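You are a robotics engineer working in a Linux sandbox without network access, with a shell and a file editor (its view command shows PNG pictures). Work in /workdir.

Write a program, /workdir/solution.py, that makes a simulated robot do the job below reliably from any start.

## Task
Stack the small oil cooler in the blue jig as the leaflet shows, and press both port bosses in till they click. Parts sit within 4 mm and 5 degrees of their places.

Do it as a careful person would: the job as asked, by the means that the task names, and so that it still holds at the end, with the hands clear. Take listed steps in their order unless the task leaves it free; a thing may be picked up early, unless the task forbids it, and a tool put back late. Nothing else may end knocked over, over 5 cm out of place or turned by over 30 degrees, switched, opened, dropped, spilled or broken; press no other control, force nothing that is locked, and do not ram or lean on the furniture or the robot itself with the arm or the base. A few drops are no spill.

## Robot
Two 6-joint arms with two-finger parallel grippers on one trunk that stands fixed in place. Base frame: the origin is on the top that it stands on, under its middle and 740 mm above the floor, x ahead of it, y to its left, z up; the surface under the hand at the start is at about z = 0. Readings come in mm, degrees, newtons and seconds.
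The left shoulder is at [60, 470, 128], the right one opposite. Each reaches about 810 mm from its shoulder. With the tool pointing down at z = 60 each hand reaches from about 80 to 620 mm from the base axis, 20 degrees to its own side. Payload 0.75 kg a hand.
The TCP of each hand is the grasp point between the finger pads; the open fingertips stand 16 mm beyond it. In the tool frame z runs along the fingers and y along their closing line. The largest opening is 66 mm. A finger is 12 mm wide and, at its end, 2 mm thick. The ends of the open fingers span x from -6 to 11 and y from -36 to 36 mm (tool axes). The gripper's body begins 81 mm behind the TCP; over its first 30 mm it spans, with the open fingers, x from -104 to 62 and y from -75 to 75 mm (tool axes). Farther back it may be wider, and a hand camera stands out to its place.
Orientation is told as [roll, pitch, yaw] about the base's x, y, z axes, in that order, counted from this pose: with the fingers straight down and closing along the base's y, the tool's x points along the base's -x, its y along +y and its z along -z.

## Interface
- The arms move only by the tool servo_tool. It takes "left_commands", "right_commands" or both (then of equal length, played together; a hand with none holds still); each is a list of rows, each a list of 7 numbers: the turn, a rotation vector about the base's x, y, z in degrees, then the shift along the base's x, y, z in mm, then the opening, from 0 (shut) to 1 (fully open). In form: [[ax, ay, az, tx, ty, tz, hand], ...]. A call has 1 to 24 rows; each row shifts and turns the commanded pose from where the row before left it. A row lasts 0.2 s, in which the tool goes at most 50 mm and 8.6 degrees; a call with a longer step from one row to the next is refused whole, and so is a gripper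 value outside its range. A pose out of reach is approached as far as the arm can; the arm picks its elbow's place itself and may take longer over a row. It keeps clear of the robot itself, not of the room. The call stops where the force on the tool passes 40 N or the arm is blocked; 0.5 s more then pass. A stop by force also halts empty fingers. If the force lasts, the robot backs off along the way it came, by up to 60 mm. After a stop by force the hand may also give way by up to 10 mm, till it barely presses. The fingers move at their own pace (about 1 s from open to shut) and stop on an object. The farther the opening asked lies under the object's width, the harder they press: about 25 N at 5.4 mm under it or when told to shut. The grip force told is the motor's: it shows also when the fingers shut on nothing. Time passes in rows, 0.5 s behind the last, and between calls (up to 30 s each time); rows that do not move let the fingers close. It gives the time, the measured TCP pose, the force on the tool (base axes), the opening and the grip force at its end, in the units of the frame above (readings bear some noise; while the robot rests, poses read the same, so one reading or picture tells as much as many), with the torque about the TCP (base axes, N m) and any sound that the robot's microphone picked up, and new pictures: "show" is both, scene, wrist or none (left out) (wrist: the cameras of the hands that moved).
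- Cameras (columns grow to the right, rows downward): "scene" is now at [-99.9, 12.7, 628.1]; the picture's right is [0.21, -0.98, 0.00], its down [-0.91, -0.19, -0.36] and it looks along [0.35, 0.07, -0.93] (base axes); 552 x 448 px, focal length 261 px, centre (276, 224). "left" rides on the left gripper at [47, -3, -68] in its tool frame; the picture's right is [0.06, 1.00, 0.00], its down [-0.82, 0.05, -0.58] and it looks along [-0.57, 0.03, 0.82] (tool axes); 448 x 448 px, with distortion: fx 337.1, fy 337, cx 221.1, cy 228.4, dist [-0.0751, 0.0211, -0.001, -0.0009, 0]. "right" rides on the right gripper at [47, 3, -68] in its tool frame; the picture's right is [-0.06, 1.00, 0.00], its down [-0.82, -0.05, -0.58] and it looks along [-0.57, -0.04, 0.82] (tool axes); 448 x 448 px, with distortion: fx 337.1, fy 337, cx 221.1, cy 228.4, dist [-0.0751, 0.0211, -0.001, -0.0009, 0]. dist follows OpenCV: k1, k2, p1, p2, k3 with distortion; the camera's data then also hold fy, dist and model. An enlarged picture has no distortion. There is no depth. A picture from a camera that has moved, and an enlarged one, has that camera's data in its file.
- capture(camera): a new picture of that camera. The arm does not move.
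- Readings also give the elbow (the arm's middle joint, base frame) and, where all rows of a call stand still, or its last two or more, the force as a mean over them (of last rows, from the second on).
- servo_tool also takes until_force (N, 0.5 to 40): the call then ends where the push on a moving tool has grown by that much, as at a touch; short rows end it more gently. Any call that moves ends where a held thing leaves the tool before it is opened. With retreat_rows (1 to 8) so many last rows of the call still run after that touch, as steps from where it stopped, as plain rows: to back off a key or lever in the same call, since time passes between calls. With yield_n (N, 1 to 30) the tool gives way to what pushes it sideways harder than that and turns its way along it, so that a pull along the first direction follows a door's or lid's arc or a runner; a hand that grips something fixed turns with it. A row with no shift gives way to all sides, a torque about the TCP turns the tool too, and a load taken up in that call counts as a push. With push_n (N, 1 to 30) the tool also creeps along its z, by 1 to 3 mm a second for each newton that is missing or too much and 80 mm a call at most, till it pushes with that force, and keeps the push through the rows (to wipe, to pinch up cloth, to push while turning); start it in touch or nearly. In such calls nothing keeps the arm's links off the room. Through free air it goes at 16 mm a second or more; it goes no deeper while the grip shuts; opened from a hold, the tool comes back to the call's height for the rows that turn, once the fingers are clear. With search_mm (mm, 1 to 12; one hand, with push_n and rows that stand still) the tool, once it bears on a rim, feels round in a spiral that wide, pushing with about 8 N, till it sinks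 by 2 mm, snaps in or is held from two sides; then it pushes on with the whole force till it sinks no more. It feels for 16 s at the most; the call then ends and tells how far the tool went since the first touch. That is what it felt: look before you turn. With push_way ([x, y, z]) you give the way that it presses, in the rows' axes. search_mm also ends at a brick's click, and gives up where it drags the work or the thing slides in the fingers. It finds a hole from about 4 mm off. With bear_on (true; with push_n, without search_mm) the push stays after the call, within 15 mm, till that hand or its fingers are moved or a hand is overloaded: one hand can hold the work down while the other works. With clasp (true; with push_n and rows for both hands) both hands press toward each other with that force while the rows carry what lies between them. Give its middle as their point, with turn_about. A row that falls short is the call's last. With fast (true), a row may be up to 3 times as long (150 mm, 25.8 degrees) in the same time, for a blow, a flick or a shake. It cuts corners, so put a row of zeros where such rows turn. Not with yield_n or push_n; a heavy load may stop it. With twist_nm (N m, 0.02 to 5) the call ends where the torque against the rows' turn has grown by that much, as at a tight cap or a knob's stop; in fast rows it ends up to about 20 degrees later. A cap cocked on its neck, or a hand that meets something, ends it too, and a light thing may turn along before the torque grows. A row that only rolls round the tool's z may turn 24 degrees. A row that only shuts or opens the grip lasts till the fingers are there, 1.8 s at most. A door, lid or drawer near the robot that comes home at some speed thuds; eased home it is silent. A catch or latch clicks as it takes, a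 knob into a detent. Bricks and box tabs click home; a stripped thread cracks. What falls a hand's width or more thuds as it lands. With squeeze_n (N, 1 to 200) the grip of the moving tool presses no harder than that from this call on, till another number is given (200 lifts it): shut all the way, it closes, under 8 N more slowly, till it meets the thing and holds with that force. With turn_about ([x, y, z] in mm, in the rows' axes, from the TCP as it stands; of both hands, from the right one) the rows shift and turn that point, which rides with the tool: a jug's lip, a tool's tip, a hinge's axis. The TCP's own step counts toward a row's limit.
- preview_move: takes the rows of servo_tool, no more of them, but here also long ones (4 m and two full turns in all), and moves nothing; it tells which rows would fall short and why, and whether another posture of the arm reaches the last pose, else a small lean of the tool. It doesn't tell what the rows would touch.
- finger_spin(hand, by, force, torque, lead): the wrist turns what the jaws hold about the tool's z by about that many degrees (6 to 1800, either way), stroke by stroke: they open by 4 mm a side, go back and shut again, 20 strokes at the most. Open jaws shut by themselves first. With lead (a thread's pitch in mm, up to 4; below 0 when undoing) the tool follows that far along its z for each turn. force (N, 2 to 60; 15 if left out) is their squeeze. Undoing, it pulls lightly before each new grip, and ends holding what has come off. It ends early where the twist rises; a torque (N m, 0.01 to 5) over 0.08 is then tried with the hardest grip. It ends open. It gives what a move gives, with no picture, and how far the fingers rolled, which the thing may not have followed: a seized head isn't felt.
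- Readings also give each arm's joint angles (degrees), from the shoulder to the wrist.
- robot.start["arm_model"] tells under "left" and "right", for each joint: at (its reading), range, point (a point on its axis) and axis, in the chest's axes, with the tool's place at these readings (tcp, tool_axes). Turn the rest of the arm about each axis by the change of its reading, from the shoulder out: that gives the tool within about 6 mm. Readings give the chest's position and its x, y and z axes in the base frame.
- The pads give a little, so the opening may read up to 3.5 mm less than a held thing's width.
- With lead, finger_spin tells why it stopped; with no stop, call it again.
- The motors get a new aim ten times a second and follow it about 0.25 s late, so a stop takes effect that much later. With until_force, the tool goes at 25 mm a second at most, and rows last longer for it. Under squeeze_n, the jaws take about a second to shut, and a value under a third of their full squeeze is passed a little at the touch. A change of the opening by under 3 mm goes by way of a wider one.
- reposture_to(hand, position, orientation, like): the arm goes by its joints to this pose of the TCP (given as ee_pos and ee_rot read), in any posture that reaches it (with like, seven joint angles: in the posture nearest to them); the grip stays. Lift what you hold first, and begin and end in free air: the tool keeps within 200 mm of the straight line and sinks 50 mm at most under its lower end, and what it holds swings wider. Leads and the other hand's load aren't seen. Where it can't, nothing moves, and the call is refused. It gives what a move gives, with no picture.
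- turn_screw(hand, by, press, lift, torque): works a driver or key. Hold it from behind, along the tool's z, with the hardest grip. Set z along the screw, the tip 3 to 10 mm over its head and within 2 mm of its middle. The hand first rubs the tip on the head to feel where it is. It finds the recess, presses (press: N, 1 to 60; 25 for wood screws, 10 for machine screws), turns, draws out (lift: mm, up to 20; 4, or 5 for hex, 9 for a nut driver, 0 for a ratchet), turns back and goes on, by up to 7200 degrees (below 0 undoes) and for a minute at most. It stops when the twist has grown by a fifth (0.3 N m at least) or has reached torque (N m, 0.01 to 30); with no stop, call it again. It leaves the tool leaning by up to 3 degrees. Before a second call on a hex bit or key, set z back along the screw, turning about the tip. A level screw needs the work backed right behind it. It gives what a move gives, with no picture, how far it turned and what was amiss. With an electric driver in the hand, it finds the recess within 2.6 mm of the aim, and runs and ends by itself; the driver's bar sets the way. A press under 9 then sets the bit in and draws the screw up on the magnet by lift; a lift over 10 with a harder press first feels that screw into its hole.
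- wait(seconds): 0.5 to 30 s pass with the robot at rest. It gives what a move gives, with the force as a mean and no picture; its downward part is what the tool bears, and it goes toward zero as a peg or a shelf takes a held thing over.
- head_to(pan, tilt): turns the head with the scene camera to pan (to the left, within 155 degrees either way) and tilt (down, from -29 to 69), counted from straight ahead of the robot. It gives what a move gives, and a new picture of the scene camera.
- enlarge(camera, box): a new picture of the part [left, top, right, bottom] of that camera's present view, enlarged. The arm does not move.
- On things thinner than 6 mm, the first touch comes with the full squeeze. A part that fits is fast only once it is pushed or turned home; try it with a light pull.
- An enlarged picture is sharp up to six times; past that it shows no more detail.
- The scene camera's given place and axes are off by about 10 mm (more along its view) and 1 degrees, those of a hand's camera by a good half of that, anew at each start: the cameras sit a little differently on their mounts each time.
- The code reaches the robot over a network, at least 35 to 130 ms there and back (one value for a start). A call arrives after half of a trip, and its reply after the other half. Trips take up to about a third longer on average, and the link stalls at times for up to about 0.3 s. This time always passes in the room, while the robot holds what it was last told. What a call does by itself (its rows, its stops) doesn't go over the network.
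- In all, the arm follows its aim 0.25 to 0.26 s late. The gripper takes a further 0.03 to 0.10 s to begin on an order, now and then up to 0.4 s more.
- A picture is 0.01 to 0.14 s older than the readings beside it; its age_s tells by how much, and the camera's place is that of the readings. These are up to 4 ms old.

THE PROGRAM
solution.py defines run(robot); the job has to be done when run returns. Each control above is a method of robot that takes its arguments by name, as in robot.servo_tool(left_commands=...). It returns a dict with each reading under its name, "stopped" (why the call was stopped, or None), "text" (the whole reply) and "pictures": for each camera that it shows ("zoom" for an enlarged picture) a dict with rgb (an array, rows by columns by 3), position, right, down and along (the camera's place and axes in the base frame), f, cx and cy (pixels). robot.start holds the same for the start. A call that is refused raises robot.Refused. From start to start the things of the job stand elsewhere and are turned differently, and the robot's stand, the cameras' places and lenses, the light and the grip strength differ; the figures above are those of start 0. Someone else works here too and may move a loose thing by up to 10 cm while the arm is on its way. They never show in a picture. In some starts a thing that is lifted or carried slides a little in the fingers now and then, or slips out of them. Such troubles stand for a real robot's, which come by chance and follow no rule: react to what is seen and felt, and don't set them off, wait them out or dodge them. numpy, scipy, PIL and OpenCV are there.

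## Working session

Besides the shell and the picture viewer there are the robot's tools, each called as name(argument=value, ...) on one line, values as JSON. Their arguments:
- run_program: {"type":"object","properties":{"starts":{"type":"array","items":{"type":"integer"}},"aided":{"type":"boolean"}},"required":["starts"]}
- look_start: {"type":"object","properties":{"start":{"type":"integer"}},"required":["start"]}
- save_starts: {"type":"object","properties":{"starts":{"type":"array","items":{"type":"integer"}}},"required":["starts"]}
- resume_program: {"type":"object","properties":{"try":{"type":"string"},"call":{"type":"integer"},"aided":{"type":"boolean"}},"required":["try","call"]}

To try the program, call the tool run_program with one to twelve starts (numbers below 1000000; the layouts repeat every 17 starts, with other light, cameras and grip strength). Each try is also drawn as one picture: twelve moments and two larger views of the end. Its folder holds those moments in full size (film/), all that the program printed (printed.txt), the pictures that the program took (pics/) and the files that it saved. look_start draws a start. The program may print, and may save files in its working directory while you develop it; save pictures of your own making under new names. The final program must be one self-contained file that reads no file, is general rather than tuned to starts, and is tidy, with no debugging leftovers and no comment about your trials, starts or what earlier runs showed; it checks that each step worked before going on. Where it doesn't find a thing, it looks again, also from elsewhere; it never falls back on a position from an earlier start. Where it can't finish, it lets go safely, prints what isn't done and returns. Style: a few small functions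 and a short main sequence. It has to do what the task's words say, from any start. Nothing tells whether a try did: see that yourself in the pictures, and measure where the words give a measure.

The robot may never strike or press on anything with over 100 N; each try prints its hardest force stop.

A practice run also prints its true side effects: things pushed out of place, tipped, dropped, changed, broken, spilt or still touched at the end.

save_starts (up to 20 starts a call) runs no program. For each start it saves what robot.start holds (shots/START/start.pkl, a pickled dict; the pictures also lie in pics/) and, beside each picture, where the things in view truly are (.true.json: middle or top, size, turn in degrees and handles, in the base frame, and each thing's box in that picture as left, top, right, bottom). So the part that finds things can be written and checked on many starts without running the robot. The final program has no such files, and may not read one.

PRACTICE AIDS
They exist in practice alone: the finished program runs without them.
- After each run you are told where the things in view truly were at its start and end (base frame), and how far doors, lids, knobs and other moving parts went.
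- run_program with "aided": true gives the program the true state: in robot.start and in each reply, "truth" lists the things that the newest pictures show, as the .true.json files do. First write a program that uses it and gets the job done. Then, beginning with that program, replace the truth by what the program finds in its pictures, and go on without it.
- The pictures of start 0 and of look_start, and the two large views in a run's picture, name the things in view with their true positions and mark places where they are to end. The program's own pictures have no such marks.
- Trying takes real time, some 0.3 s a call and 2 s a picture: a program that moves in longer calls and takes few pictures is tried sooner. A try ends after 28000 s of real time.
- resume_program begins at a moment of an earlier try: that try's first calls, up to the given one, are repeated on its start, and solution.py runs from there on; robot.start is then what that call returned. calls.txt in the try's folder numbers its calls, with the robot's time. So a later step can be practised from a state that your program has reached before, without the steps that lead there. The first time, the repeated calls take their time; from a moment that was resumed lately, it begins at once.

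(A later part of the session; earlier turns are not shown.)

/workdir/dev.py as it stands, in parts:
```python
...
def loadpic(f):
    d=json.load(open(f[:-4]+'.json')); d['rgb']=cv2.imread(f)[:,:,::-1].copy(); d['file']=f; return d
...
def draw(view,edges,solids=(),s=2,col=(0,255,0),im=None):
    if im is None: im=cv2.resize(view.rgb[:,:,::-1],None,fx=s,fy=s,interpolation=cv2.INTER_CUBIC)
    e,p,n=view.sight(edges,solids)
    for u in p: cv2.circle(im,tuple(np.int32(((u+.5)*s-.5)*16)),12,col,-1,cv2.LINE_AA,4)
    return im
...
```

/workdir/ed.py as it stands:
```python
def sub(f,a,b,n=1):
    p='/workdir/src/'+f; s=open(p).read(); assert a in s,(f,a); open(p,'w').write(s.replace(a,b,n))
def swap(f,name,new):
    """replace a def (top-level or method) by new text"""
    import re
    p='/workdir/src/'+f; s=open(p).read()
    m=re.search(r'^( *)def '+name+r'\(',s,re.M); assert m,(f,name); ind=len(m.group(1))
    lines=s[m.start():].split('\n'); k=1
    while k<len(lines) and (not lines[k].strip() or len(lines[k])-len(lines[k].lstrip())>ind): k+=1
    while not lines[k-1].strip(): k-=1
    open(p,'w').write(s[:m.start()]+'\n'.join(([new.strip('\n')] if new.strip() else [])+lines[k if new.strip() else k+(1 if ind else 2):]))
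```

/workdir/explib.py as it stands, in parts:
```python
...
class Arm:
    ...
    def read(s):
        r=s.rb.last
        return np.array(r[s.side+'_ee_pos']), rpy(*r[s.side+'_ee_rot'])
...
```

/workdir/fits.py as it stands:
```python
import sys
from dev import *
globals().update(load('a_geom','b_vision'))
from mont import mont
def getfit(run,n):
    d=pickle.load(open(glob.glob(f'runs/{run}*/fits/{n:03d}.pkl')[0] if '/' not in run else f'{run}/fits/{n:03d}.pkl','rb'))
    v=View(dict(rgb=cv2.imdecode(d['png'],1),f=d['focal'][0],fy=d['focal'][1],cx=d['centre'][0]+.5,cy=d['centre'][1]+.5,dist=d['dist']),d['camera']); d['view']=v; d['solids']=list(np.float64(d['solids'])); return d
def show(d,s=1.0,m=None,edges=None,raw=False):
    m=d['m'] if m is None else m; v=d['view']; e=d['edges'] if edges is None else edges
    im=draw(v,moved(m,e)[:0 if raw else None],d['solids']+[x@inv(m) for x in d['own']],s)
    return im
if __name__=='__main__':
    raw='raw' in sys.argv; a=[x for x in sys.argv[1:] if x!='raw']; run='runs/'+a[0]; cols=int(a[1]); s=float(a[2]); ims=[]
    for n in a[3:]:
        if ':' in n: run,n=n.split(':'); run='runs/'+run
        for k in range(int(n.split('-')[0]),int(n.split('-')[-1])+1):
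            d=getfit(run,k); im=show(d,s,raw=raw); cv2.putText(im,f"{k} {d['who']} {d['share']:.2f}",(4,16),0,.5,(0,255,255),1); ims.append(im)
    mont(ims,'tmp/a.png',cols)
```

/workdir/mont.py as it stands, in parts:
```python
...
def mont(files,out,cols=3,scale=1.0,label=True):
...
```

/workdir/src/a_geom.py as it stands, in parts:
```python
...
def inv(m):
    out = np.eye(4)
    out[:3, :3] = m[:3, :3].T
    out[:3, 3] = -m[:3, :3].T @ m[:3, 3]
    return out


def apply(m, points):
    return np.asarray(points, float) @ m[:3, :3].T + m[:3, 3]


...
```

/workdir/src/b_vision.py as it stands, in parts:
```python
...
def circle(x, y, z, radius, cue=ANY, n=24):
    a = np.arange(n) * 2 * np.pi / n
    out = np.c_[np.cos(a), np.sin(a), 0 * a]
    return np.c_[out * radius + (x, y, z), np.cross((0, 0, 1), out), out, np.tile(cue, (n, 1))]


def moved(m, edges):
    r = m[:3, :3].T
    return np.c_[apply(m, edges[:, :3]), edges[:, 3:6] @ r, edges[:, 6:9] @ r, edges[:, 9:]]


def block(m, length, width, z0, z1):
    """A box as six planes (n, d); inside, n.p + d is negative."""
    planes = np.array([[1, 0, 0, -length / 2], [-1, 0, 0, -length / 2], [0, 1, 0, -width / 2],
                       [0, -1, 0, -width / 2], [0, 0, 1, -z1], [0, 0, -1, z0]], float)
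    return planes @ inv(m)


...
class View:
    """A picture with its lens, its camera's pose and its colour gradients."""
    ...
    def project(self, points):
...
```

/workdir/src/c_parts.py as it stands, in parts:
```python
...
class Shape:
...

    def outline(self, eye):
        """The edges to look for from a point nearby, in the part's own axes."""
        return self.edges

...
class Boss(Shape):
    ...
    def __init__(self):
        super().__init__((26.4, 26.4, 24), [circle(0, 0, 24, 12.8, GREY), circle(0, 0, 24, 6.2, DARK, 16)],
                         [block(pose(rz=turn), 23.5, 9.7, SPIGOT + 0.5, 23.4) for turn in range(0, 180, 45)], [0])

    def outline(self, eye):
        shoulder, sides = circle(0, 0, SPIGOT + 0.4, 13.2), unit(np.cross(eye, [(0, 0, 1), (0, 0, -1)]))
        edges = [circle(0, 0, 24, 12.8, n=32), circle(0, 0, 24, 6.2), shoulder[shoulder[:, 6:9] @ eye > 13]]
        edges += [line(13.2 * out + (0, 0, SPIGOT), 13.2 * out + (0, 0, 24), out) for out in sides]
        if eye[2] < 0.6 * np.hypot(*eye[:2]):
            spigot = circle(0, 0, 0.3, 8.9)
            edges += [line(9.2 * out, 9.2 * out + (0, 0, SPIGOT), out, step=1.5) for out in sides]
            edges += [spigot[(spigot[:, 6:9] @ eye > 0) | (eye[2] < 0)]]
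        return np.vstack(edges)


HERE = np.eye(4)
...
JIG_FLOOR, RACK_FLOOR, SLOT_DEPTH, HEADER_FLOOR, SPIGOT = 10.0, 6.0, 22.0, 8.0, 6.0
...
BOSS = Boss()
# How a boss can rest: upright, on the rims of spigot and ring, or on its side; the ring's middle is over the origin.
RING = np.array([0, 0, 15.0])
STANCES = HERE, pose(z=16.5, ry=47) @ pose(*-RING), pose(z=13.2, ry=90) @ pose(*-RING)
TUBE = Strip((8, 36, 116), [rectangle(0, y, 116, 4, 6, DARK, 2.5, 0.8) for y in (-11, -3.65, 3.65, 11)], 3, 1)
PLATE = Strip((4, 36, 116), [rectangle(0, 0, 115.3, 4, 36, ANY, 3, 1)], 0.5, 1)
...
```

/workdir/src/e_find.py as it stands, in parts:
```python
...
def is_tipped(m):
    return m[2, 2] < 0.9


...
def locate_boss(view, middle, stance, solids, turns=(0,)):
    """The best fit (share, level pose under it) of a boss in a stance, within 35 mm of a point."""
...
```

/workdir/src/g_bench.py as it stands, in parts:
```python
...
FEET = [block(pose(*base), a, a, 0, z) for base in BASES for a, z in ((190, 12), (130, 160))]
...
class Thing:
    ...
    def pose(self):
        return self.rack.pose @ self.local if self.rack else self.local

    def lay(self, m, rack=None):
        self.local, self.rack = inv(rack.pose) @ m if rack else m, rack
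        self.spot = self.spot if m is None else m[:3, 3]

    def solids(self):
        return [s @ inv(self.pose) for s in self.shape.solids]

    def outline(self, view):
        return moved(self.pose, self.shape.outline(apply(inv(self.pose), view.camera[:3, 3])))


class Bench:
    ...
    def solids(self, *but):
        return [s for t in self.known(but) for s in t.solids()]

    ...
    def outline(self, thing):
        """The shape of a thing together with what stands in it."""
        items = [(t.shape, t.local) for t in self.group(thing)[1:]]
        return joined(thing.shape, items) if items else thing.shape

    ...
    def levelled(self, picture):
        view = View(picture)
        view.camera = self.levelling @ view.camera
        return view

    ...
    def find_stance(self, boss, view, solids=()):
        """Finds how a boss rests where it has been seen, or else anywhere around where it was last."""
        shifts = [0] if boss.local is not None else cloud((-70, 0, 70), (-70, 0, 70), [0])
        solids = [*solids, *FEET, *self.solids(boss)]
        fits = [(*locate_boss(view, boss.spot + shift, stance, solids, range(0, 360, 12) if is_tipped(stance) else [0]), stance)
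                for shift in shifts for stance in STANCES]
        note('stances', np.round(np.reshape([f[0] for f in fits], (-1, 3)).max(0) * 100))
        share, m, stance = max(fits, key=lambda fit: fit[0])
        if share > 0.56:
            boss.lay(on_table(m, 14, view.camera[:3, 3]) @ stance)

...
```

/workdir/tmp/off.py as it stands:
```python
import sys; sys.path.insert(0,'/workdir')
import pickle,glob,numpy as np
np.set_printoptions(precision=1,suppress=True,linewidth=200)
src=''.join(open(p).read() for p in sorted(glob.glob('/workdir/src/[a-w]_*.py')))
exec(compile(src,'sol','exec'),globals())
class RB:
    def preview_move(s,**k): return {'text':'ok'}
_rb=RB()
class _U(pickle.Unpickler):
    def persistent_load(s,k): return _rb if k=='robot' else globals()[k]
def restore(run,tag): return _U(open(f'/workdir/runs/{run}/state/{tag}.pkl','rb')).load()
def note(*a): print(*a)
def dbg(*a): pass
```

```bash
cd /workdir && ls runs/033_start17/pics | awk -F_ '$1>=700 && $1<=775' | grep png | tr '\n' ' '; sed -n 435,470p runs/033_start17/log.txt; cat dev.py | head -40; cat mont.py
```

```text
700_zoom.png 703_right.png 704_zoom.png 711_zoom.png 721_left.png 725_zoom.png 730_zoom.png 734_zoom.png 738_left.png 739_zoom.png 742_left.png 743_zoom.png 747_left.png 748_zoom.png 754_zoom.png 762_left.png 766_zoom.png 772_zoom.png 704 == boss 1 left -10.0 [ 0.  0. 17.] 0 220 196.00073666124163
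708   fit232 visit 0.92 [-0.5 -3.9 12.1 -0.2  0.2 -0. ] 
712   fit233 fit_group 0.85 [ 1.8 -0.1 -4.3 -0.   0.1 -0.1] [0.4 0.3 1.6 0.9 0.9 1.9]
715 gripped t 1000.0 gap 25.7 F [2.1, 1.0, 0.5] fix [-4.7  6.8 -4.2] [0.8 0.3 2.1] snap
717 lifted t 1004.8 gap 25.7 F [0.2, 0.8, -1.8] fix [-4.7  6.8 -4.2] [0.8 0.3 2.1] snap
718   fit234 see_held 0.84 [ 0.1 -0.7 -1.5  0.1  0.2 -0. ] [0.4 0.3 1.1 0.9 1.7 1. ]
720 !! stopped in row 10 (left hand): the held thing left the tool; the commanded pose is now the measured one
720 !! trouble the left arm did not get there: stopped in row 10 (left hand): the held thing left the tool; the commanded pose is now the measured one
727 scan [26.4 26.4 24. ] [0.66, 0.31, 0.31]
728 stances [70. 49. 56.]
728 recovered [array([233.2, 404.5,  -0.1])]
730 == boss 1 left -0.0 [ 0.  0. 17.] 0 200 196.00073666124163
734   fit235 visit 0.87 [ 0.5  1.8  7.8 -0.6  1.1  0. ] 
738   fit236 fit_group 0.75 [-1.  -0.7 -4.3 -0.1 -0.  -0.1] [0.6 0.3 1.6 1.  1.  1.9]
742 gripped t 1042.4 gap 25.3 F [2.0, -0.4, -0.1] fix [-9.4  1.4 -0.1] [ 0.2 -0.4  2.2] snap
743 lifted t 1045.0 gap 25.3 F [-1.5, -0.4, -2.1] fix [-9.4  1.4 -0.1] [ 0.2 -0.4  2.2] snap
744   fit237 see_held 0.77 [ 0.7  0.7 -3.2  0.   0.2  0. ] [0.5 0.3 1.  0.9 1.7 1. ]
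747   fit238 see_held 0.69 [ 0.2  0.1 -0.4  0.  -0.   0. ] [0.4 0.2 0.8 0.5 0.9 0.5]
747   fit239 see_held 0.68 [ 0.4  0.1 -0.9  0.  -0.3  0.3] [0.5 0.3 1.1 0.9 2.  6.4]
747   fit240 see_held 0.69 [ 0.6  0.1 -1.2  0.  -0.2  0. ] [0.6 0.3 1.3 0.9 1.7 2.8]
752   fit241 see_held 0.66 [ 0.1  0.  -0.2  0.  -0.1  0. ] [0.4 0.2 0.8 0.5 0.9 0.5]
752   fit242 fit_group 0.91 [ 0.3 -2.2  1.7  0.2  0.1  0.6] [0.4 0.4 1.2 1.2 1.1 0.5]
752 first t 1055.9 gap 25.3 F [-0.5, 1.8, -0.4] err [23.4  2.  -1.1 -0.1 -0.4 -0.5] fix [0.6 5.9 1.9] [1.2 0.5 1.4] snap
758   fit243 see_held 0.73 [ 0.1  0.  -0.3  0.  -0.   0. ] [0.4 0.2 0.8 0.5 0.9 0.5]
758   fit244 fit_group 0.76 [ 0.   0.1  0.1  0.   0.  -0.1] [1.1 0.5 0.8 0.4 0.4 0.3]
758 hover t 1062.6 gap 25.4 F [0.6, -4.3, 1.3] err [ 0.6  0.   0.2 -0.2 -0.2 -0.2] fix [0.5 6.  1.8] [1.3 0.5 1.4] snap
759 lowered 2.5 t 1064.5 gap 25.4 F [0.3, -2.3, 0.6] err [ 0.5  0.6  3.6  0.  -0.2 -0.2] fix [0.5 6.  1.8] [1.3 0.5 1.4] 
760 lowered 0 t 1065.9 gap 25.4 F [0.4, -1.4, 4.2] err [ 0.8  0.   2.  -0.1 -0.3 -0.2] fix [0.5 6.  1.8] [1.3 0.5 1.4] 
761 lowered -5 t 1067.5 gap 25.4 F [1.0, -3.4, 9.5] err [ 1.9  0.  -0.4 -0.1 -0.8 -0.1] fix [0.5 6.  1.8] [1.3 0.5 1.4] 
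762 lowered -9 t 1069.2 gap 25.4 F [2.3, -4.9, 12.5] err [ 2.4 -0.1 -1.5 -0.2 -1.3 -0.1] fix [0.5 6.  1.8] [1.3 0.5 1.4] 
763 lowered -13 t 1071.0 gap 25.4 F [1.1, -2.5, 13.1] err [ 2.7  0.  -2.4 -0.1 -1.6 -0.2] fix [0.5 6.  1.8] [1.3 0.5 1.4] 
766   fit245 see_held 0.69 [0.8 0.1 2.4 0.  1.4 0. ] [0.5 0.2 0.9 0.5 1.8 0.5]
766   fit246 see_held 0.68 [ 0.5  0.   3.  -0.   2.   1.4] [0.6 0.4 1.1 0.9 2.  5.9]
766   fit247 see_held 0.7 [0.3 0.1 3.6 0.  1.6 0.3] [0.6 0.3 1.2 0.9 1.7 2.8]
766   fit248 fit_group 0.88 [ 0.1 -0.8  1.5 -0.1 -0.1 -0.1] [0.5 0.5 1.2 1.2 1.1 0.5]
766 first t 1073.1 gap 25.4 F [-2.2, 7.3, -3.6] err [21.3  0.6  2.1  0.   1.3 -0.2] fix [1.  5.8 0.4] [1.2 0.6 1.6] 
import json,glob,os,pickle,numpy as np,cv2
np.set_printoptions(precision=2,suppress=True,linewidth=200)
def loadpic(f):
    d=json.load(open(f[:-4]+'.json')); d['rgb']=cv2.imread(f)[:,:,::-1].copy(); d['file']=f; return d
def pics(run): return sorted(glob.glob(run+'/pics/*.png'))
def load(*names):
    g={}
    for n in names: exec(compile(open(f'/workdir/src/{n}.py').read(),f'/workdir/src/{n}.py','exec'),g)
    return {k:v for k,v in g.items() if not k.startswith('__')}
def draw(view,edges,solids=(),s=2,col=(0,255,0),im=None):
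    if im is None: im=cv2.resize(view.rgb[:,:,::-1],None,fx=s,fy=s,interpolation=cv2.INTER_CUBIC)
    e,p,n=view.sight(edges,solids)
    for u in p: cv2.circle(im,tuple(np.int32(((u+.5)*s-.5)*16)),12,col,-1,cv2.LINE_AA,4)
    return im
def rectify(view,m,z,hx,hy,s=6):
    X,Y=np.meshgrid(-hx+np.arange(2*hx*s)/s,hy-np.arange(2*hy*s)/s)
    P=np.stack([X,Y,X*0+z],-1)@m[:3,:3].T+m[:3,3]
    u=view.project(P).astype('f4'); im=cv2.remap(view.rgb[:,:,::-1],u,None,cv2.INTER_CUBIC)
    for k in range(-hx//10*10,hx,10):
        cv2.line(im,((k+hx)*s,0),((k+hx)*s,8),(0,255,0)); cv2.putText(im,str(k),((k+hx)*s-8,20),0,.35,(0,255,0))
    for k in range(-hy//10*10,hy,10):
        cv2.line(im,(0,(hy-k)*s),(8,(hy-k)*s),(0,255,0)); cv2.putText(im,str(k),(10,(hy-k)*s+4),0,.35,(0,255,0))
    return im
def pnp(view,P,U):
    K=np.array([[view.focal[0],0,view.centre[0]],[0,view.focal[1],view.centre[1]],[0,0,1]])
    ok,r,t=cv2.solvePnP(np.float64(P),np.float64(U),K,view.dist,flags=cv2.SOLVEPNP_SQPNP)
    m=np.eye(4); m[:3,:3]=cv2.Rodrigues(r)[0]; m[:3,3]=t.ravel(); return view.camera@m
import sys,cv2,numpy as np,os
def mont(files,out,cols=3,scale=1.0,label=True):
    ims=[]
    for f in files:
        im=cv2.imread(f) if isinstance(f,str) else f
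        im=cv2.resize(im,None,fx=scale,fy=scale,interpolation=cv2.INTER_CUBIC if scale>1 else cv2.INTER_AREA)
        if label and isinstance(f,str): cv2.putText(im,os.path.basename(f)[:-4],(4,16),0,0.5,(0,255,255),1)
        ims.append(im)
    h=max(i.shape[0] for i in ims); w=max(i.shape[1] for i in ims)
    ims=[cv2.copyMakeBorder(i,0,h-i.shape[0],0,w-i.shape[1],0) for i in ims]
    while len(ims)%cols: ims.append(ims[0]*0)
    cv2.imwrite(out,np.vstack([np.hstack(ims[i:i+cols]) for i in range(0,len(ims),cols)]))
if __name__=='__main__':
    mont(sys.argv[4:],sys.argv[1],int(sys.argv[2]),float(sys.argv[3]))
```

```bash
cd /workdir && P=runs/033_start17/pics; python3 mont.py tmp/a.png 4 0.85 $P/711_zoom.png $P/721_left.png $P/725_zoom.png $P/730_zoom.png $P/734_zoom.png $P/738_left.png $P/739_zoom.png $P/743_zoom.png; ls $P | awk -F_ '$1>=700 && $1<=745' | grep png | tr '\n' ' '; sed -n '700,745p' runs/033_start17/calls.txt | cut -c1-110
```

```text
700_zoom.png 703_right.png 704_zoom.png 711_zoom.png 721_left.png 725_zoom.png 730_zoom.png 734_zoom.png 738_left.png 739_zoom.png 742_left.png 743_zoom.png 700 981.0 s servo_tool
701 981.2 s enlarge
702 983.7 s preview_move
703 983.8 s preview_move
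704 983.9 s preview_move
705 984.0 s preview_move
706 984.4 s preview_move
707 988.4 s servo_tool
708 988.5 s capture
709 988.9 s preview_move
710 991.7 s servo_tool
711 993.7 s servo_tool
712 993.8 s enlarge
713 996.0 s servo_tool
714 998.8 s servo_tool
715 1000.0 s servo_tool
716 1002.2 s servo_tool
717 1004.8 s servo_tool
718 1004.9 s enlarge
719 1005.4 s preview_move
720 1008.0 s servo_tool
721 1009.6 s servo_tool
722 1011.7 s servo_tool
723 1011.9 s preview_move
724 1014.6 s servo_tool
725 1015.7 s head_to
726 1015.8 s enlarge
727 1015.9 s enlarge
728 1017.0 s enlarge
729 1026.0 s preview_move
730 1026.2 s preview_move
731 1026.3 s preview_move
732 1026.5 s preview_move
733 1029.7 s servo_tool
734 1029.8 s capture
735 1030.2 s preview_move
736 1032.9 s servo_tool
737 1034.9 s servo_tool
738 1035.0 s enlarge
739 1037.2 s servo_tool
740 1040.0 s servo_tool
741 1041.4 s servo_tool
742 1042.4 s servo_tool
743 1045.0 s servo_tool
744 1045.1 s enlarge
745 1045.6 s preview_move
```

View /workdir/tmp/a.png

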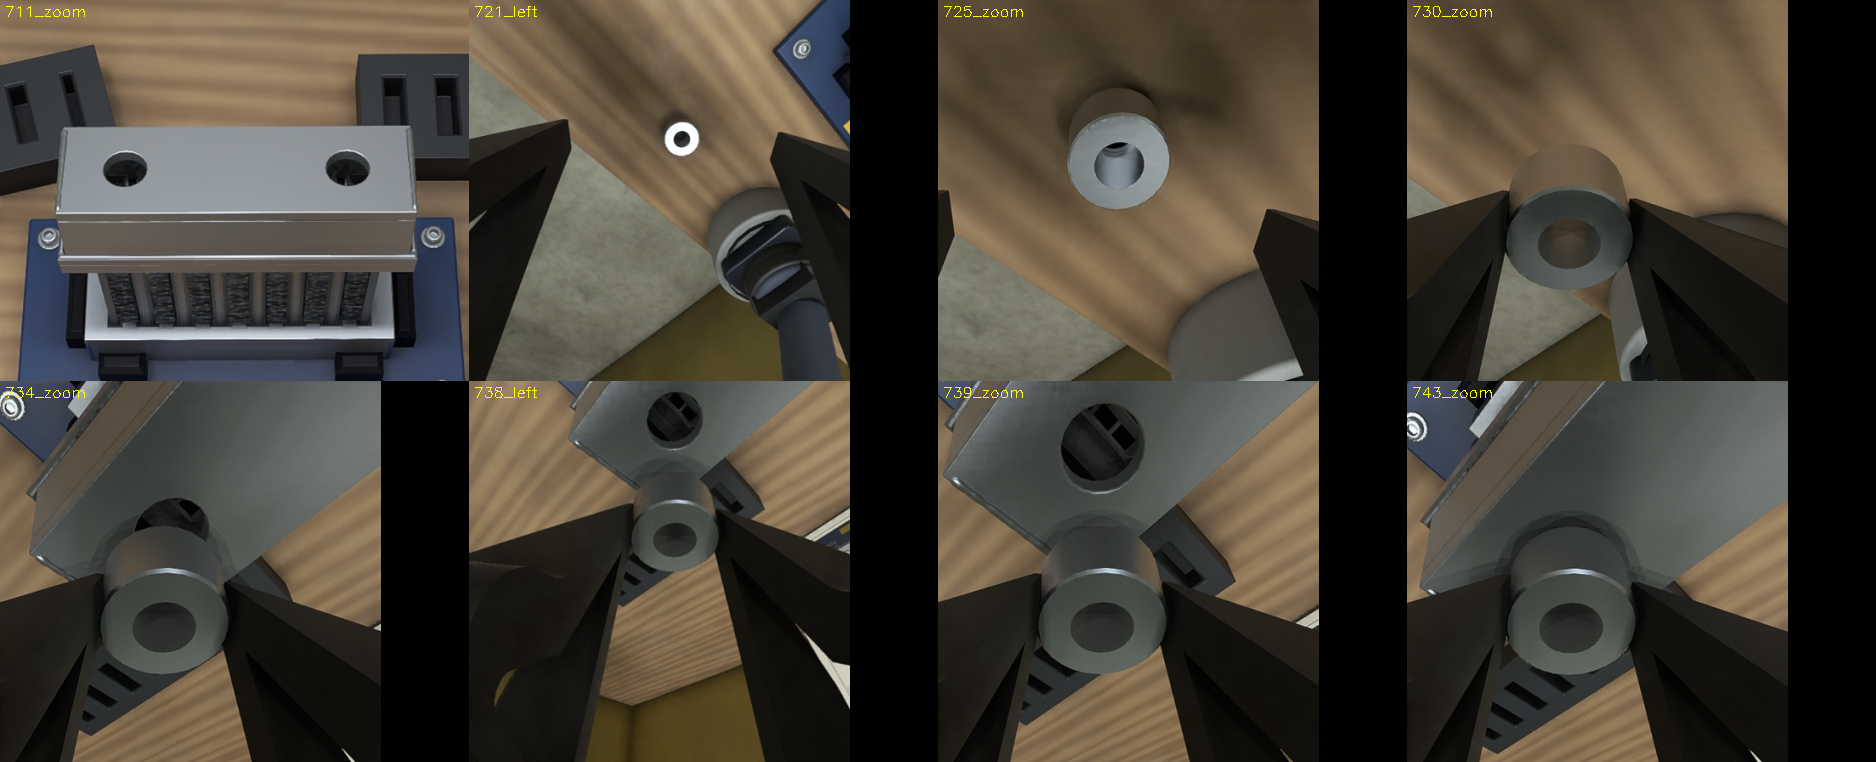

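```bash
cd /workdir && ls runs/033_start17/pics | grep png | awk -F_ '$1>=745 && $1<=830' | sort -n | tr '\n' ' '; python3 fits.py 033_start17 4 0.85 232-238 241 raw
```

```text
747_left.png 748_zoom.png 754_zoom.png 762_left.png 766_zoom.png 772_zoom.png 779_scene.png 780_zoom.png 781_zoom.png 782_zoom.png 788_left.png 792_zoom.png 798_zoom.png 801_zoom.png 805_left.png 806_zoom.png 811_left.png 812_zoom.png 820_left.png 821_zoom.png 826_left.png 827_zoom.png 
```

View /workdir/tmp/a.png

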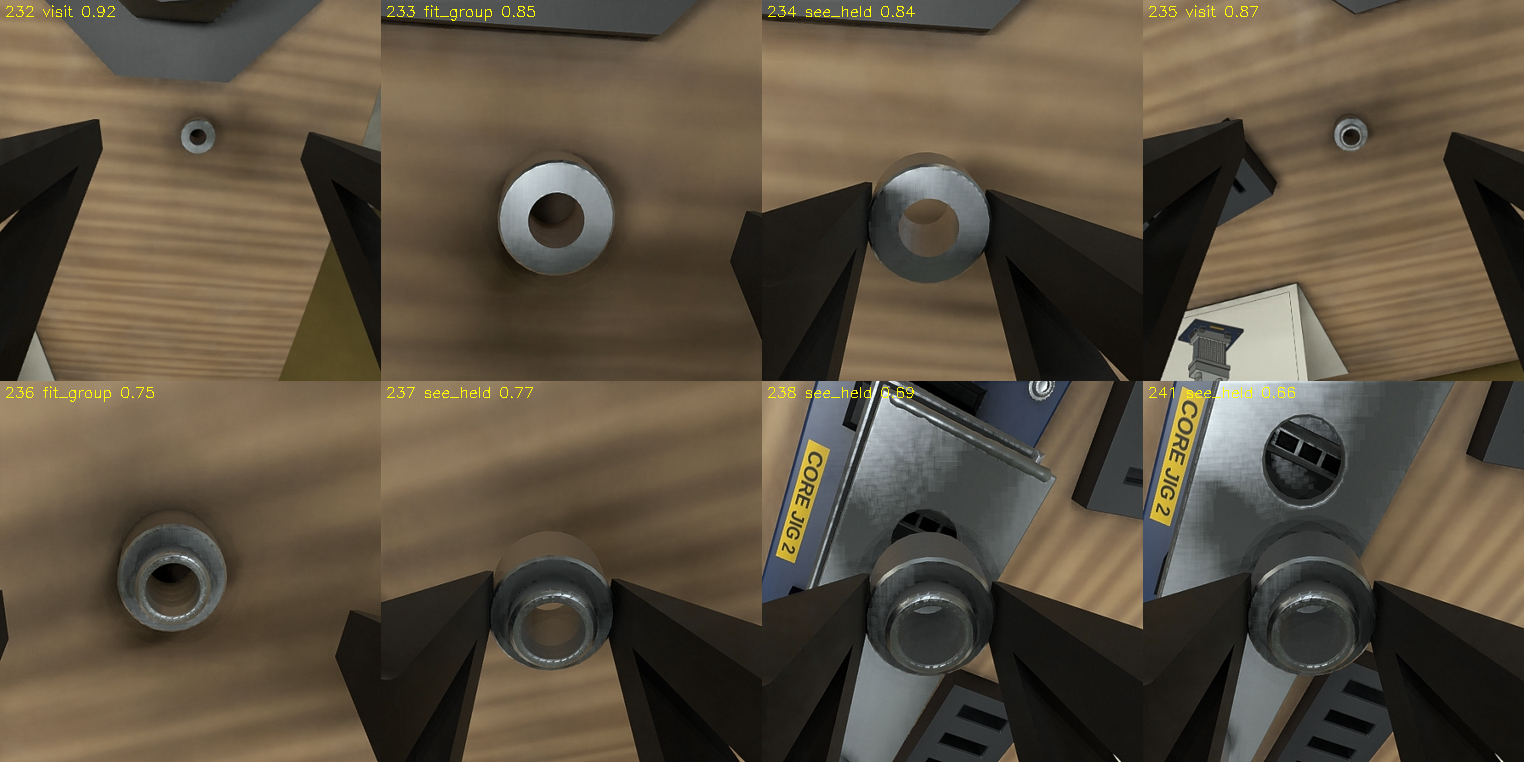

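```bash
cd /workdir && grep -n -E "trouble|stances|==|recovered|!!" runs/033_start20/log.txt | cut -c1-260 | head -40; echo; grep -n -E "trouble|stances|==|recovered|!!" runs/033_start23/log.txt | cut -c1-200 | tail -20; cat tmp/lay.py | cut -c1-220 | head -40
```

```text
17:122 == lower tank left -0.0 [ 0.  0. 17.] 0 0 42.0
39:158 == tube 1 left 10.0 [ 0.  0. 76.] 0 0 58.0
62:194 == tube 2 left 10.0 [ 0.  0. 76.] 0 0 152.0
83:226 == tube 3 left 10.0 [ 0.  0. 76.] 0 0 152.0
104:255 == tube 4 left -0.0 [ 0.  0. 76.] 0 0 152.0
125:286 == tube 5 left -0.0 [ 0.  0. 76.] 0 0 152.0
146:315 == tube 6 left -0.0 [ 0.  0. 76.] 0 0 152.0
167:346 == side plate 1 left 20.0 [ 0.  0. 91.] 0 0 152.0
188:377 == side plate 2 left -0.0 [ 0.  0. 76.] 0 0 152.0
209:406 == fin strip 7 right -10.0 [ 0.  0. 73.] 0 0 152.0
229:444 == fin strip 6 right 10.0 [ 0.  0. 73.] 0 180 152.0
250:495 == fin strip 1 right 10.0 [ 0.  0. 73.] 0 180 152.0
268:529 == fin strip 5 right -0.0 [ 0.  0. 73.] 0 180 152.0
292:575 == fin strip 4 right -0.0 [ 0.  0. 73.] 0 180 152.0
310:614 == fin strip 2 right 10.0 [ 0.  0. 73.] 0 180 152.0
328:645 == fin strip 3 right -0.0 [ 0.  0. 73.] 0 180 152.0
346:676 == header plate right -0.0 [0. 0. 9.] 0 180 152.0
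368:711 == upper tank right 10.0 [ 0.  0. 18.] 0 0 152.0
392:747 == boss 2 left -10.0 [ 0.  0. 17.] 0 340 178.00011415052904
408:786 !! heard: snap
413:839 == boss 1 left -20.0 [ 0.  0. 17.] 5 280 196.00011415052904
415:845 !! left hand out of reach, approached as far as the arm can: row 13 (row 13: the arm would meet the robot's body; short by 3.0 mm and 0.0 degrees)
416:845 !! trouble the left arm did not get there: out of reach
418:855 stances [78. 52. 46.]
419:855 recovered [array([163.5, 402.7,  -0.4])]
420:907 == boss 1 left -20.0 [ 0.  0. 17.] 5 280 196.00011415052904
422:914 !! left hand out of reach, approached as far as the arm can: row 2 (row 2: the arm would meet the robot's body; short by 14.0 mm and 1.0 degrees)
423:914 !! trouble the left arm did not get there: out of reach
425:924 stances [78. 52. 46.]
426:924 recovered [array([163.5, 402.7,  -0.4])]
427:967 == boss 1 left -20.0 [ 0.  0. 17.] 0 280 196.00011415052904
429:974 !! left hand out of reach, approached as far as the arm can: row 2 (row 2: the arm would meet the robot's body; short by 13.0 mm and 0.0 degrees)
430:974 !! trouble the left arm did not get there: out of reach
432:984 stances [78. 52. 47.]
433:984 recovered [array([163.5, 402.7,  -0.4])]
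434:1027 == boss 1 left -20.0 [ 0.  0. 17.] 0 280 196.00011415052904
436:1034 !! left hand out of reach, approached as far as the arm can: row 2 (row 2: the arm would meet the robot's body; short by 14.0 mm and 0.0 degrees)
437:1034 !! trouble the left arm did not get there: out of reach
439:1044 stances [78. 52. 47.]
440:1044 recovered [array([163.5, 402.7,  -0.4])]

174:291 stances [89. 77. 51.]
175:292 stances [83. 78. 54.]
176:292 recovered [array([  98.2, -257.5,   82.5]), array([ -16.6, -244.5,  117.5]), array([-30.7, 233.5,  -0.4]), array([218.2,  47.2,  -0.4])]
177:294 == side plate 1 right 40.0 [ 0.  0. 76.] 0 180 151.99999999999997
178:294 !! trouble the right hand gets no view of the tube rack
182:298 stances [90. 77. 50.]
183:299 stances [84. 78. 55.]
184:299 recovered [array([  98.2, -257.5,   82.5]), array([ -16.6, -244.5,  117.5]), array([-30.7, 233.5,  -0.3]), array([218.2,  47.2,   0.1])]
185:301 == side plate 1 right 40.0 [ 0.  0. 76.] 0 180 151.99999999999997
186:301 !! trouble the right hand gets no view of the tube rack
190:305 stances [90. 77. 51.]
191:306 stances [84. 78. 55.]
192:306 recovered [array([  98.2, -257.5,   82.5]), array([ -16.6, -244.5,  117.5]), array([-30.7, 233.5,  -0.3]), array([218.2,  47.3,   0.2])]
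193:308 == side plate 1 right 40.0 [ 0.  0. 76.] 0 180 151.99999999999997
194:308 !! trouble the right hand gets no view of the tube rack
198:312 stances [90. 77. 50.]
199:313 stances [83. 78. 54.]
200:313 recovered [array([  98.2, -257.5,   82.5]), array([ -16.6, -244.5,  117.5]), array([-30.7, 233.5,  -0.3]), array([218.2,  47.3,   0.2])]
201:315 == side plate 1 right 40.0 [ 0.  0. 76.] 0 180 151.99999999999997
202:315 !! trouble the right hand gets no view of the tube rack
exec(open('/workdir/tmp/off.py').read())
SV=pickle.load(open('/workdir/tmp/sv.pkl','rb'))
def layout(n):
    st=pickle.load(open(f'/workdir/shots/{n}/start.pkl','rb'))
    rb=RB(); rb.start=st
    b=Bench(rb); hands=[Hand(rb,s,b.wall) for s in('left','right')]
    r=SV[n]
    for t,k in ((b.jig,'jig'),(b.tank,'tank'),(b.header,'head'),(b.cover,'cover'),(b.bosses[0],'b1'),(b.bosses[1],'b2'),(b.racks[0],'rack'),(b.racks[1],'fins')): t.lay(level(r[k]))
    j=b.jig.pose; b.leaflet.lay(level(j)@pose(0,LEAFY.get(n,315)))
    b.wall.lay(pose(330,j[1,3]-636-50))
    return b,hands
LEAFY={}
if __name__=='__main__' and 'show' in sys.argv:
  for n in range(17):
    b,h=layout(n)
    print(n,*[f"{t.name.split()[0]}({t.pose[0,3]:.0f},{t.pose[1,3]:.0f},{yaw_of(t.pose):.0f})" for t in [b.jig,*b.loose,*b.racks]])
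  for run in ('017_start8','017_start2','017_start14','017_start15'):
    b,h=restore(run,0); print(run,twist(inv(b.jig.pose)@b.leaflet.pose),twist(b.leaflet.pose))
```

```bash
cd /workdir && head -17 runs/033_start20/log.txt | cut -c1-330; sed -n 409,417p runs/033_start20/log.txt | cut -c1-200; python3 tmp/lay.py show 2>&1 | head -17
```

```text
3 True
6 True
9 scan [240. 120.  24.] [0.89, 0.89, 0.7]
10   fit001 survey 0.83 [-0.1  0.   0.2 -0.4  0.1  0. ] 
10 scan [426. 160. 261.] [0.94, 0.94, 0.66]
10 scan [160.  54.  30.] [0.92, 0.83, 0.77]
10 scan [153.  47.  32.] [0.88, 0.7, 0.65]
10 scan [26.4 26.4 24. ] [0.93, 0.93, 0.43]
10 scan [160.  54.  14.] [0.91, 0.85, 0.73]
10 scan [219.5  69.5  86. ] [0.62, 0.5, 0.42]
10 scan [250.  70. 122.] [0.6, 0.37, 0.34]
10 missing []
10 jig[173.  15. -89.] wall[ 327. -671.    1.] leaflet[457. -85. -88.] lower tank[ 55. 184.  62.] header plate[ 128. -200.  104.] upper tank[  22. -147.  100.] boss 1[163. 402.  -0.] boss 2[190. 463.  -0.] tube rack[270. 252. 100.] fin rack[ 261. -264.   93.]
15   fit002 visit 0.84 [ 10.6 -16.8   2.   -4.1  -0.2   0.7] 
23   fit003 visit 0.82 [ 18.8 -18.3   2.8  -4.    0.1   0.6] 
120 checkpoint 0
122 == lower tank left -0.0 [ 0.  0. 17.] 0 0 42.0
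786 lowered 0 t 995.5 gap 25.6 F [-0.5, -0.6, 5.3] err [-0.9 -0.7  2.4 -0.1  0.5 -0. ] fix [-9.3  9.2 -2.2] [-4.1 -0.8 -0.4] snap
791   fit217 shows 0.89 [-1.7  0.4 -0.  -0.  -0.1 -0. ] [0.4 0.5 0.5 0.5 0.9 1. ]
791 boss 2 placed 1 [-1.7  0.4 -0.  -0.  -0.1 -0. ]
791 checkpoint 19
839 == boss 1 left -20.0 [ 0.  0. 17.] 5 280 196.00011415052904
843   fit218 visit 0.92 [-3.8  0.9 14.4  0.1 -0.7  0. ] 
845 !! left hand out of reach, approached as far as the arm can: row 13 (row 13: the arm would meet the robot's body; short by 3.0 mm and 0.0 degrees)
845 !! trouble the left arm did not get there: out of reach
854 scan [26.4 26.4 24. ] [0.93, 0.33, 0.33]
0 jig(178,-10,-90) lower(104,296,78) header(179,-253,100) upper(28,-208,71) boss(24,116,-0) boss(207,480,-0) tube(277,188,105) fin(301,-187,90)
1 jig(165,7,-88) lower(169,337,85) header(204,-222,92) upper(48,-255,105) boss(196,180,-0) boss(90,356,-0) tube(294,249,85) fin(315,-288,89)
2 jig(118,-38,-91) lower(13,169,176) header(86,-272,74) upper(-38,-209,105) boss(-48,310,-0) boss(252,121,-0) tube(161,246,90) fin(206,-365,86)
3 jig(175,-9,-90) lower(60,160,61) header(126,-223,103) upper(20,-167,99) boss(164,367,-0) boss(191,424,-0) tube(275,226,99) fin(259,-290,92)
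4 jig(122,-45,-90) lower(50,280,88) header(46,-298,93) upper(-44,-230,94) boss(-18,101,-0) boss(389,167,-0) tube(204,271,87) fin(201,-328,102)
5 jig(173,15,-90) lower(20,188,86) header(153,-225,93) upper(39,-261,57) boss(92,159,-0) boss(262,74,-0) tube(248,287,90) fin(432,-132,87)
6 jig(118,-49,-89) lower(75,286,98) header(105,-257,83) upper(-10,-245,118) boss(-24,235,-0) boss(227,47,-0) tube(225,263,78) fin(219,-288,83)
7 jig(163,57,-90) lower(9,253,75) header(148,-252,84) upper(27,-158,123) boss(308,145,-0) boss(78,30,0) tube(240,347,96) fin(280,-156,82)
8 jig(178,-7,-91) lower(94,209,157) header(171,-263,121) upper(37,-210,91) boss(167,299,-0) boss(84,-37,0) tube(314,207,86) fin(318,-262,86)
9 jig(189,-4,-90) lower(164,299,58) header(143,-213,64) upper(36,-211,85) boss(332,30,-0) boss(329,98,-0) tube(309,283,103) fin(294,-296,72)
10 jig(120,-0,-90) lower(21,197,25) header(4,-232,96) upper(321,-232,36) boss(24,295,-0) boss(84,333,-0) tube(204,320,80) fin(182,-268,83)
11 jig(119,-1,-90) lower(57,282,16) header(100,-222,84) upper(-17,-252,92) boss(338,304,-0) boss(323,392,-0) tube(210,289,90) fin(212,-289,78)
12 jig(153,8,-90) lower(256,-7,89) header(124,-251,91) upper(21,-283,120) boss(60,301,-0) boss(4,110,-0) tube(212,332,82) fin(232,-240,76)
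13 jig(131,-39,-90) lower(57,182,102) header(101,-282,36) upper(-25,-209,90) boss(-7,298,0) boss(-57,126,0) tube(222,167,120) fin(244,-334,94)
14 jig(183,-109,-90) lower(131,302,74) header(90,-274,126) upper(337,-168,100) boss(174,93,-0) boss(29,270,-0) tube(317,112,89) fin(261,-390,90)
15 jig(174,-9,-90) lower(93,158,34) header(164,-259,83) upper(32,-284,77) boss(57,280,-0) boss(291,77,-0) tube(307,298,94) fin(294,-274,103)
16 jig(178,-64,-90) lower(84,300,136) header(154,-296,84) upper(42,-257,95) boss(23,164,-0) boss(364,283,-0) tube(237,227,85) fin(287,-236,74)
```

```bash
cd /workdir && cat > tmp/e.py <<'EOF'
from ed import *
# boss shape, stances
swap('c_parts.py','outline',open('/workdir/src/c_parts.py').read().split('\n')[0] or '''    def outline(self, eye):
        """The edges to look for from a point nearby, in the part's own axes."""
        return self.edges''')
sub('c_parts.py','''                         [block(pose(rz=turn), 23.5, 9.7, SPIGOT + 0.5, 23.4) for turn in range(0, 180, 45)], [0])
''','''                         [block(pose(rz=turn), 23.5, 9.7, SPIGOT + 0.5, 23.4) for turn in range(0, 180, 45)]
                         + [block(pose(rz=turn), 14.8, 8.5, 0.5, SPIGOT + 1) for turn in range(0, 180, 60)], [0])
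''')
sub('c_parts.py','''        edges = [circle(0, 0, 24, 12.8, n=32), circle(0, 0, 24, 6.2), shoulder[shoulder[:, 6:9] @ eye > 13]]
''','''        below = eye[2] < 0
        edges = [circle(0, 0, 24, 12.8, n=32), circle(0, 0, 0 if below else 24, 6.2), shoulder[(shoulder[:, 6:9] @ eye > 13) | below]]
''')
sub('c_parts.py','''(spigot[:, 6:9] @ eye > 0) | (eye[2] < 0)]]''','''(spigot[:, 6:9] @ eye > 0) | below]]''')
sub('c_parts.py','''# How a boss can rest: upright, on the rims of spigot and ring, or on its side; the ring's middle is over the origin.
RING = np.array([0, 0, 15.0])
STANCES = HERE, pose(z=16.5, ry=47) @ pose(*-RING), pose(z=13.2, ry=90) @ pose(*-RING)
''','''# How a boss can rest, with its ring's middle over the origin: upright, on two rims, on its side, or upside down.
RING = np.array([0, 0, 15.0])
STANCES = UPRIGHT, ON_RIMS, ON_SIDE, UPSIDE_DOWN = [pose(z=z, ry=tilt) @ pose(*-RING)
                                                    for z, tilt in ((15, 0), (16.5, 47), (13.2, 90), (9, 180))]
''')
sub('g_bench.py','''        fits = [(*locate_boss(view, boss.spot + shift, stance, solids, range(0, 360, 12) if is_tipped(stance) else [0]), stance)
                for shift in shifts for stance in STANCES]
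        note('stances', np.round(np.reshape([f[0] for f in fits], (-1, 3)).max(0) * 100))''','''        fits = [(*locate_boss(view, boss.spot + shift, stance, solids, range(0, 360, 12 if abs(stance[2, 2]) < 0.9 else 360)), stance)
                for shift in shifts for stance in STANCES]
        note('stances', np.round(np.reshape([f[0] for f in fits], (-1, 4)).max(0) * 100))''')
EOF
PYTHONPATH=. python3 tmp/e.py && diff src/c_parts.py src_old6/c_parts.py | head -40
cat > tmp/t8.py <<'EOF'
exec(open('/workdir/tmp/off.py').read())
from dev import loadpic,draw
from mont import mont
import time,os
ims=[]
def note(*a): print(*a[1:],end=" | ")
def show(v,m):
    im=draw(v,moved(m,BOSS.outline(apply(inv(m),v.camera[:3,3]))),[s@inv(m) for s in BOSS.solids],6)
    c=np.int32(v.project(apply(m,(0,0,12)))*6).clip(200,None); ims.append(im[c[1]-200:c[1]+200,c[0]-200:c[0]+200])
for run,ck,files,spot in (('033_start17',19,['782_zoom','998_zoom','788_left'],(233,404)),('028_start1',19,['929_zoom','935_left'],(87,340)),('028_start13',18,['743_zoom','749_left'],(-56,128)),('029_start16',1,['663_zoom','667_left'],(362,281))):
    for f in files:
        b,hands=restore(run,ck)
        p=loadpic(f'runs/{run}/pics/{f}.png')
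        if 'zoom' in f: v=b.levelled(p)
        else: v=View(p)
        t=time.time(); boss=[x for x in b.bosses if not x.rack][-1]; boss.lay(pose(*spot)); boss.lay(None)
        b.find_stance(boss,v); m=boss.pose
        if m is None: print(run,f,'none'); continue
        print(run,f,apply(m,RING),m[:3,2].round(2)*100,round(time.time()-t,1))
        show(v,m)
mont([i for i in ims if i.size],'tmp/a.png',5,0.7)
EOF
python3 tmp/t8.py
```

```text
90,91c90
<                          [block(pose(rz=turn), 23.5, 9.7, SPIGOT + 0.5, 23.4) for turn in range(0, 180, 45)]
<                          + [block(pose(rz=turn), 14.8, 8.5, 0.5, SPIGOT + 1) for turn in range(0, 180, 60)], [0])
---
>                          [block(pose(rz=turn), 23.5, 9.7, SPIGOT + 0.5, 23.4) for turn in range(0, 180, 45)], [0])
95,96c94
<         below = eye[2] < 0
<         edges = [circle(0, 0, 24, 12.8, n=32), circle(0, 0, 0 if below else 24, 6.2), shoulder[(shoulder[:, 6:9] @ eye > 13) | below]]
---
>         edges = [circle(0, 0, 24, 12.8, n=32), circle(0, 0, 24, 6.2), shoulder[shoulder[:, 6:9] @ eye > 13]]
101c99
<             edges += [spigot[(spigot[:, 6:9] @ eye > 0) | below]]
---
>             edges += [spigot[(spigot[:, 6:9] @ eye > 0) | (eye[2] < 0)]]
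140c138
< # How a boss can rest, with its ring's middle over the origin: upright, on two rims, on its side, or upside down.
---
> # How a boss can rest: upright, on the rims of spigot and ring, or on its side; the ring's middle is over the origin.
142,143c140
< STANCES = UPRIGHT, ON_RIMS, ON_SIDE, UPSIDE_DOWN = [pose(z=z, ry=tilt) @ pose(*-RING)
<                                                     for z, tilt in ((15, 0), (16.5, 47), (13.2, 90), (9, 180))]
---
> STANCES = HERE, pose(z=16.5, ry=47) @ pose(*-RING), pose(z=13.2, ry=90) @ pose(*-RING)
[70. 49. 59. 84.] | 033_start17 782_zoom [236.49 408.46   9.  ] [   0.   -0. -100.] 5.7
[70. 49. 58. 84.] | 033_start17 998_zoom [235.49 409.61   9.  ] [   0.   -0. -100.] 5.6
[85. 63. 66. 87.] | 033_start17 788_left [241.71 410.65   9.  ] [   0.    0. -100.] 5.7
[66. 69. 81. 60.] | 028_start1 929_zoom [ 67.82 333.14  13.2 ] [-96.  27.   0.] 5.6
[51. 57. 82. 47.] | 028_start1 935_left [ 71.68 307.54  13.2 ] [-98.  22.   0.] 5.8
[64. 69. 81. 61.] | 028_start13 743_zoom [-67.63 156.31  13.2 ] [-21.  98.   0.] 5.3
[48. 55. 61. 45.] | 028_start13 749_left [-70.93 134.09  13.2 ] [-23.  97.   0.] 5.5
[39. 77. 44. 36.] | 029_start16 663_zoom [364.89 279.87  16.5 ] [ 69. -25.  68.] 5.3
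[39. 62. 54. 29.] | 029_start16 667_left [367.73 274.83  16.5 ] [ 68. -27.  68.] 5.7
```

View /workdir/tmp/a.png

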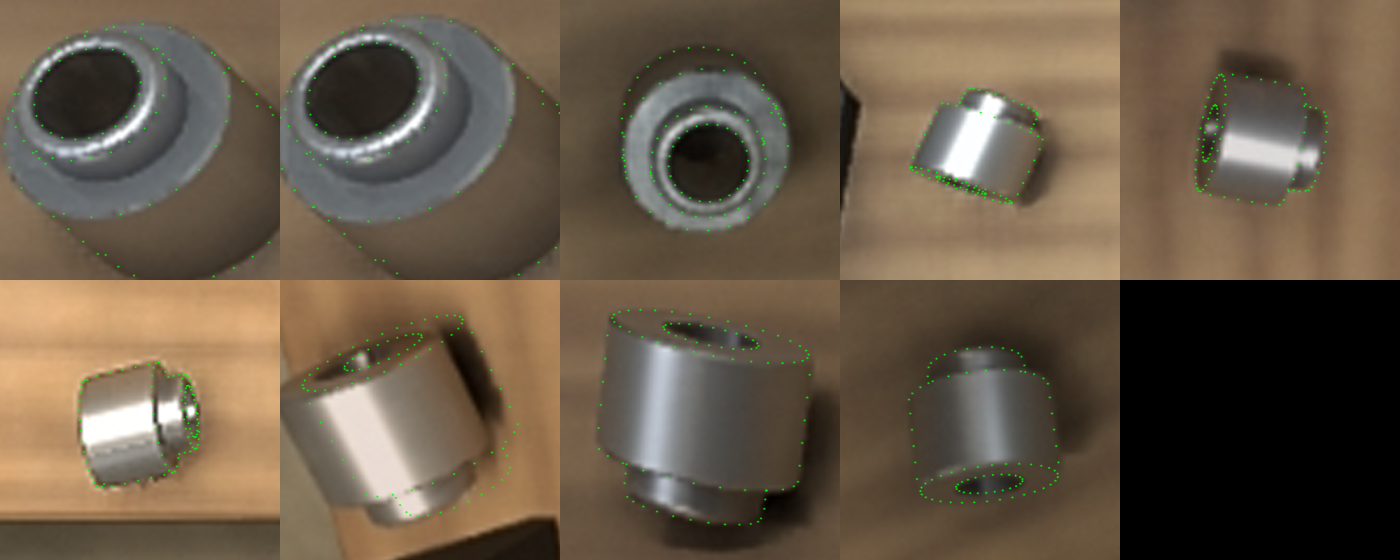

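```bash
cd /workdir && cat > tmp/t9.py <<'EOF'
exec(open('/workdir/tmp/off.py').read())
from dev import loadpic,draw
from fits import getfit
import time,os,re
def note(*a): pass
for run in sorted(glob.glob('runs/03[0-3]_start*')+glob.glob('runs/028_start*')):
    run=run[5:]
    try: b,hands=restore(run,0)
    except Exception as e: continue
    P=sorted(glob.glob(f'runs/{run}/pics/*.png'),key=lambda f:int(os.path.basename(f).split('_')[0]))
    i=[k for k,f in enumerate(P) if 'scene' in f and k>2][0]
    out=[]
    for boss in b.bosses:
        v=b.levelled(loadpic(P[i+1 if boss.pose[1,3]>0 else i+2]))
        r=[locate_boss(v,boss.spot,st,FEET+b.solids(boss))[0] for st in (UPRIGHT,UPSIDE_DOWN)]
        out.append(f"({boss.pose[0,3]:.0f},{boss.pose[1,3]:.0f}) {r[0]:.2f} {r[1]:.2f}"+(' <<<<' if r[1]>r[0]-.08 else ''))
    print(run,*out,sep='   ',flush=True)
EOF
python3 tmp/t9.py
```

```text
028_start1   (194,179) 0.88 0.71   (88,352) 0.87 0.66
028_start12   (60,301) 0.86 0.69   (4,111) 0.88 0.75
028_start13   (-5,302) 0.89 0.73   (-57,129) 0.89 0.75
028_start16   (23,165) 0.87 0.70   (362,282) 0.83 0.70
028_start5   (95,161) 0.86 0.72   (267,75) 0.84 0.74
028_start7   (53,99) 0.18 0.17 <<<<   (318,149) 0.86 0.75
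030_start1   (194,179) 0.86 0.72   (88,352) 0.86 0.67
030_start13   (-5,302) 0.88 0.73   (-57,128) 0.90 0.75
030_start16   (24,165) 0.87 0.70   (362,282) 0.81 0.69
030_start7   (318,149) 0.85 0.76   (82,30) 0.88 0.73
031_start0   (25,116) 0.88 0.72   (207,481) 0.86 0.67
031_start1   (194,179) 0.87 0.71   (88,352) 0.87 0.67
031_start13   (-5,302) 0.88 0.73   (-57,129) 0.88 0.75
031_start2   (-49,304) 0.87 0.65   (245,119) 0.84 0.72
031_start3   (200,438) 0.86 0.70   (172,378) 0.87 0.70
031_start4   (-19,100) 0.90 0.75   (382,165) 0.87 0.77
031_start6   (-24,233) 0.86 0.68   (225,47) 0.86 0.72
031_start8   (165,296) 0.87 0.71   (85,-37) 0.85 0.75
032_start0   (25,116) 0.91 0.74   (207,481) 0.86 0.66
032_start13   (-5,302) 0.88 0.72   (-57,128) 0.89 0.75
032_start2   (-49,304) 0.87 0.65   (245,119) 0.86 0.74
032_start3   (172,378) 0.88 0.71   (199,437) 0.84 0.69
032_start4   (-19,100) 0.89 0.74   (382,165) 0.86 0.76
032_start7   (318,149) 0.87 0.76   (82,30) 0.88 0.71
033_start17   (196,497) 0.87 0.66   (13,131) 0.87 0.70
033_start20   (163,402) 0.79 0.55   (190,463) 0.85 0.63
033_start23   (-31,233) 0.87 0.70   (218,47) 0.87 0.74
033_start27   (24,285) 0.89 0.71   (82,322) 0.88 0.70
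033_start28   (312,390) 0.86 0.68   (326,301) 0.86 0.72
033_start32   (52,299) 0.89 0.73   (295,90) 0.85 0.76
```

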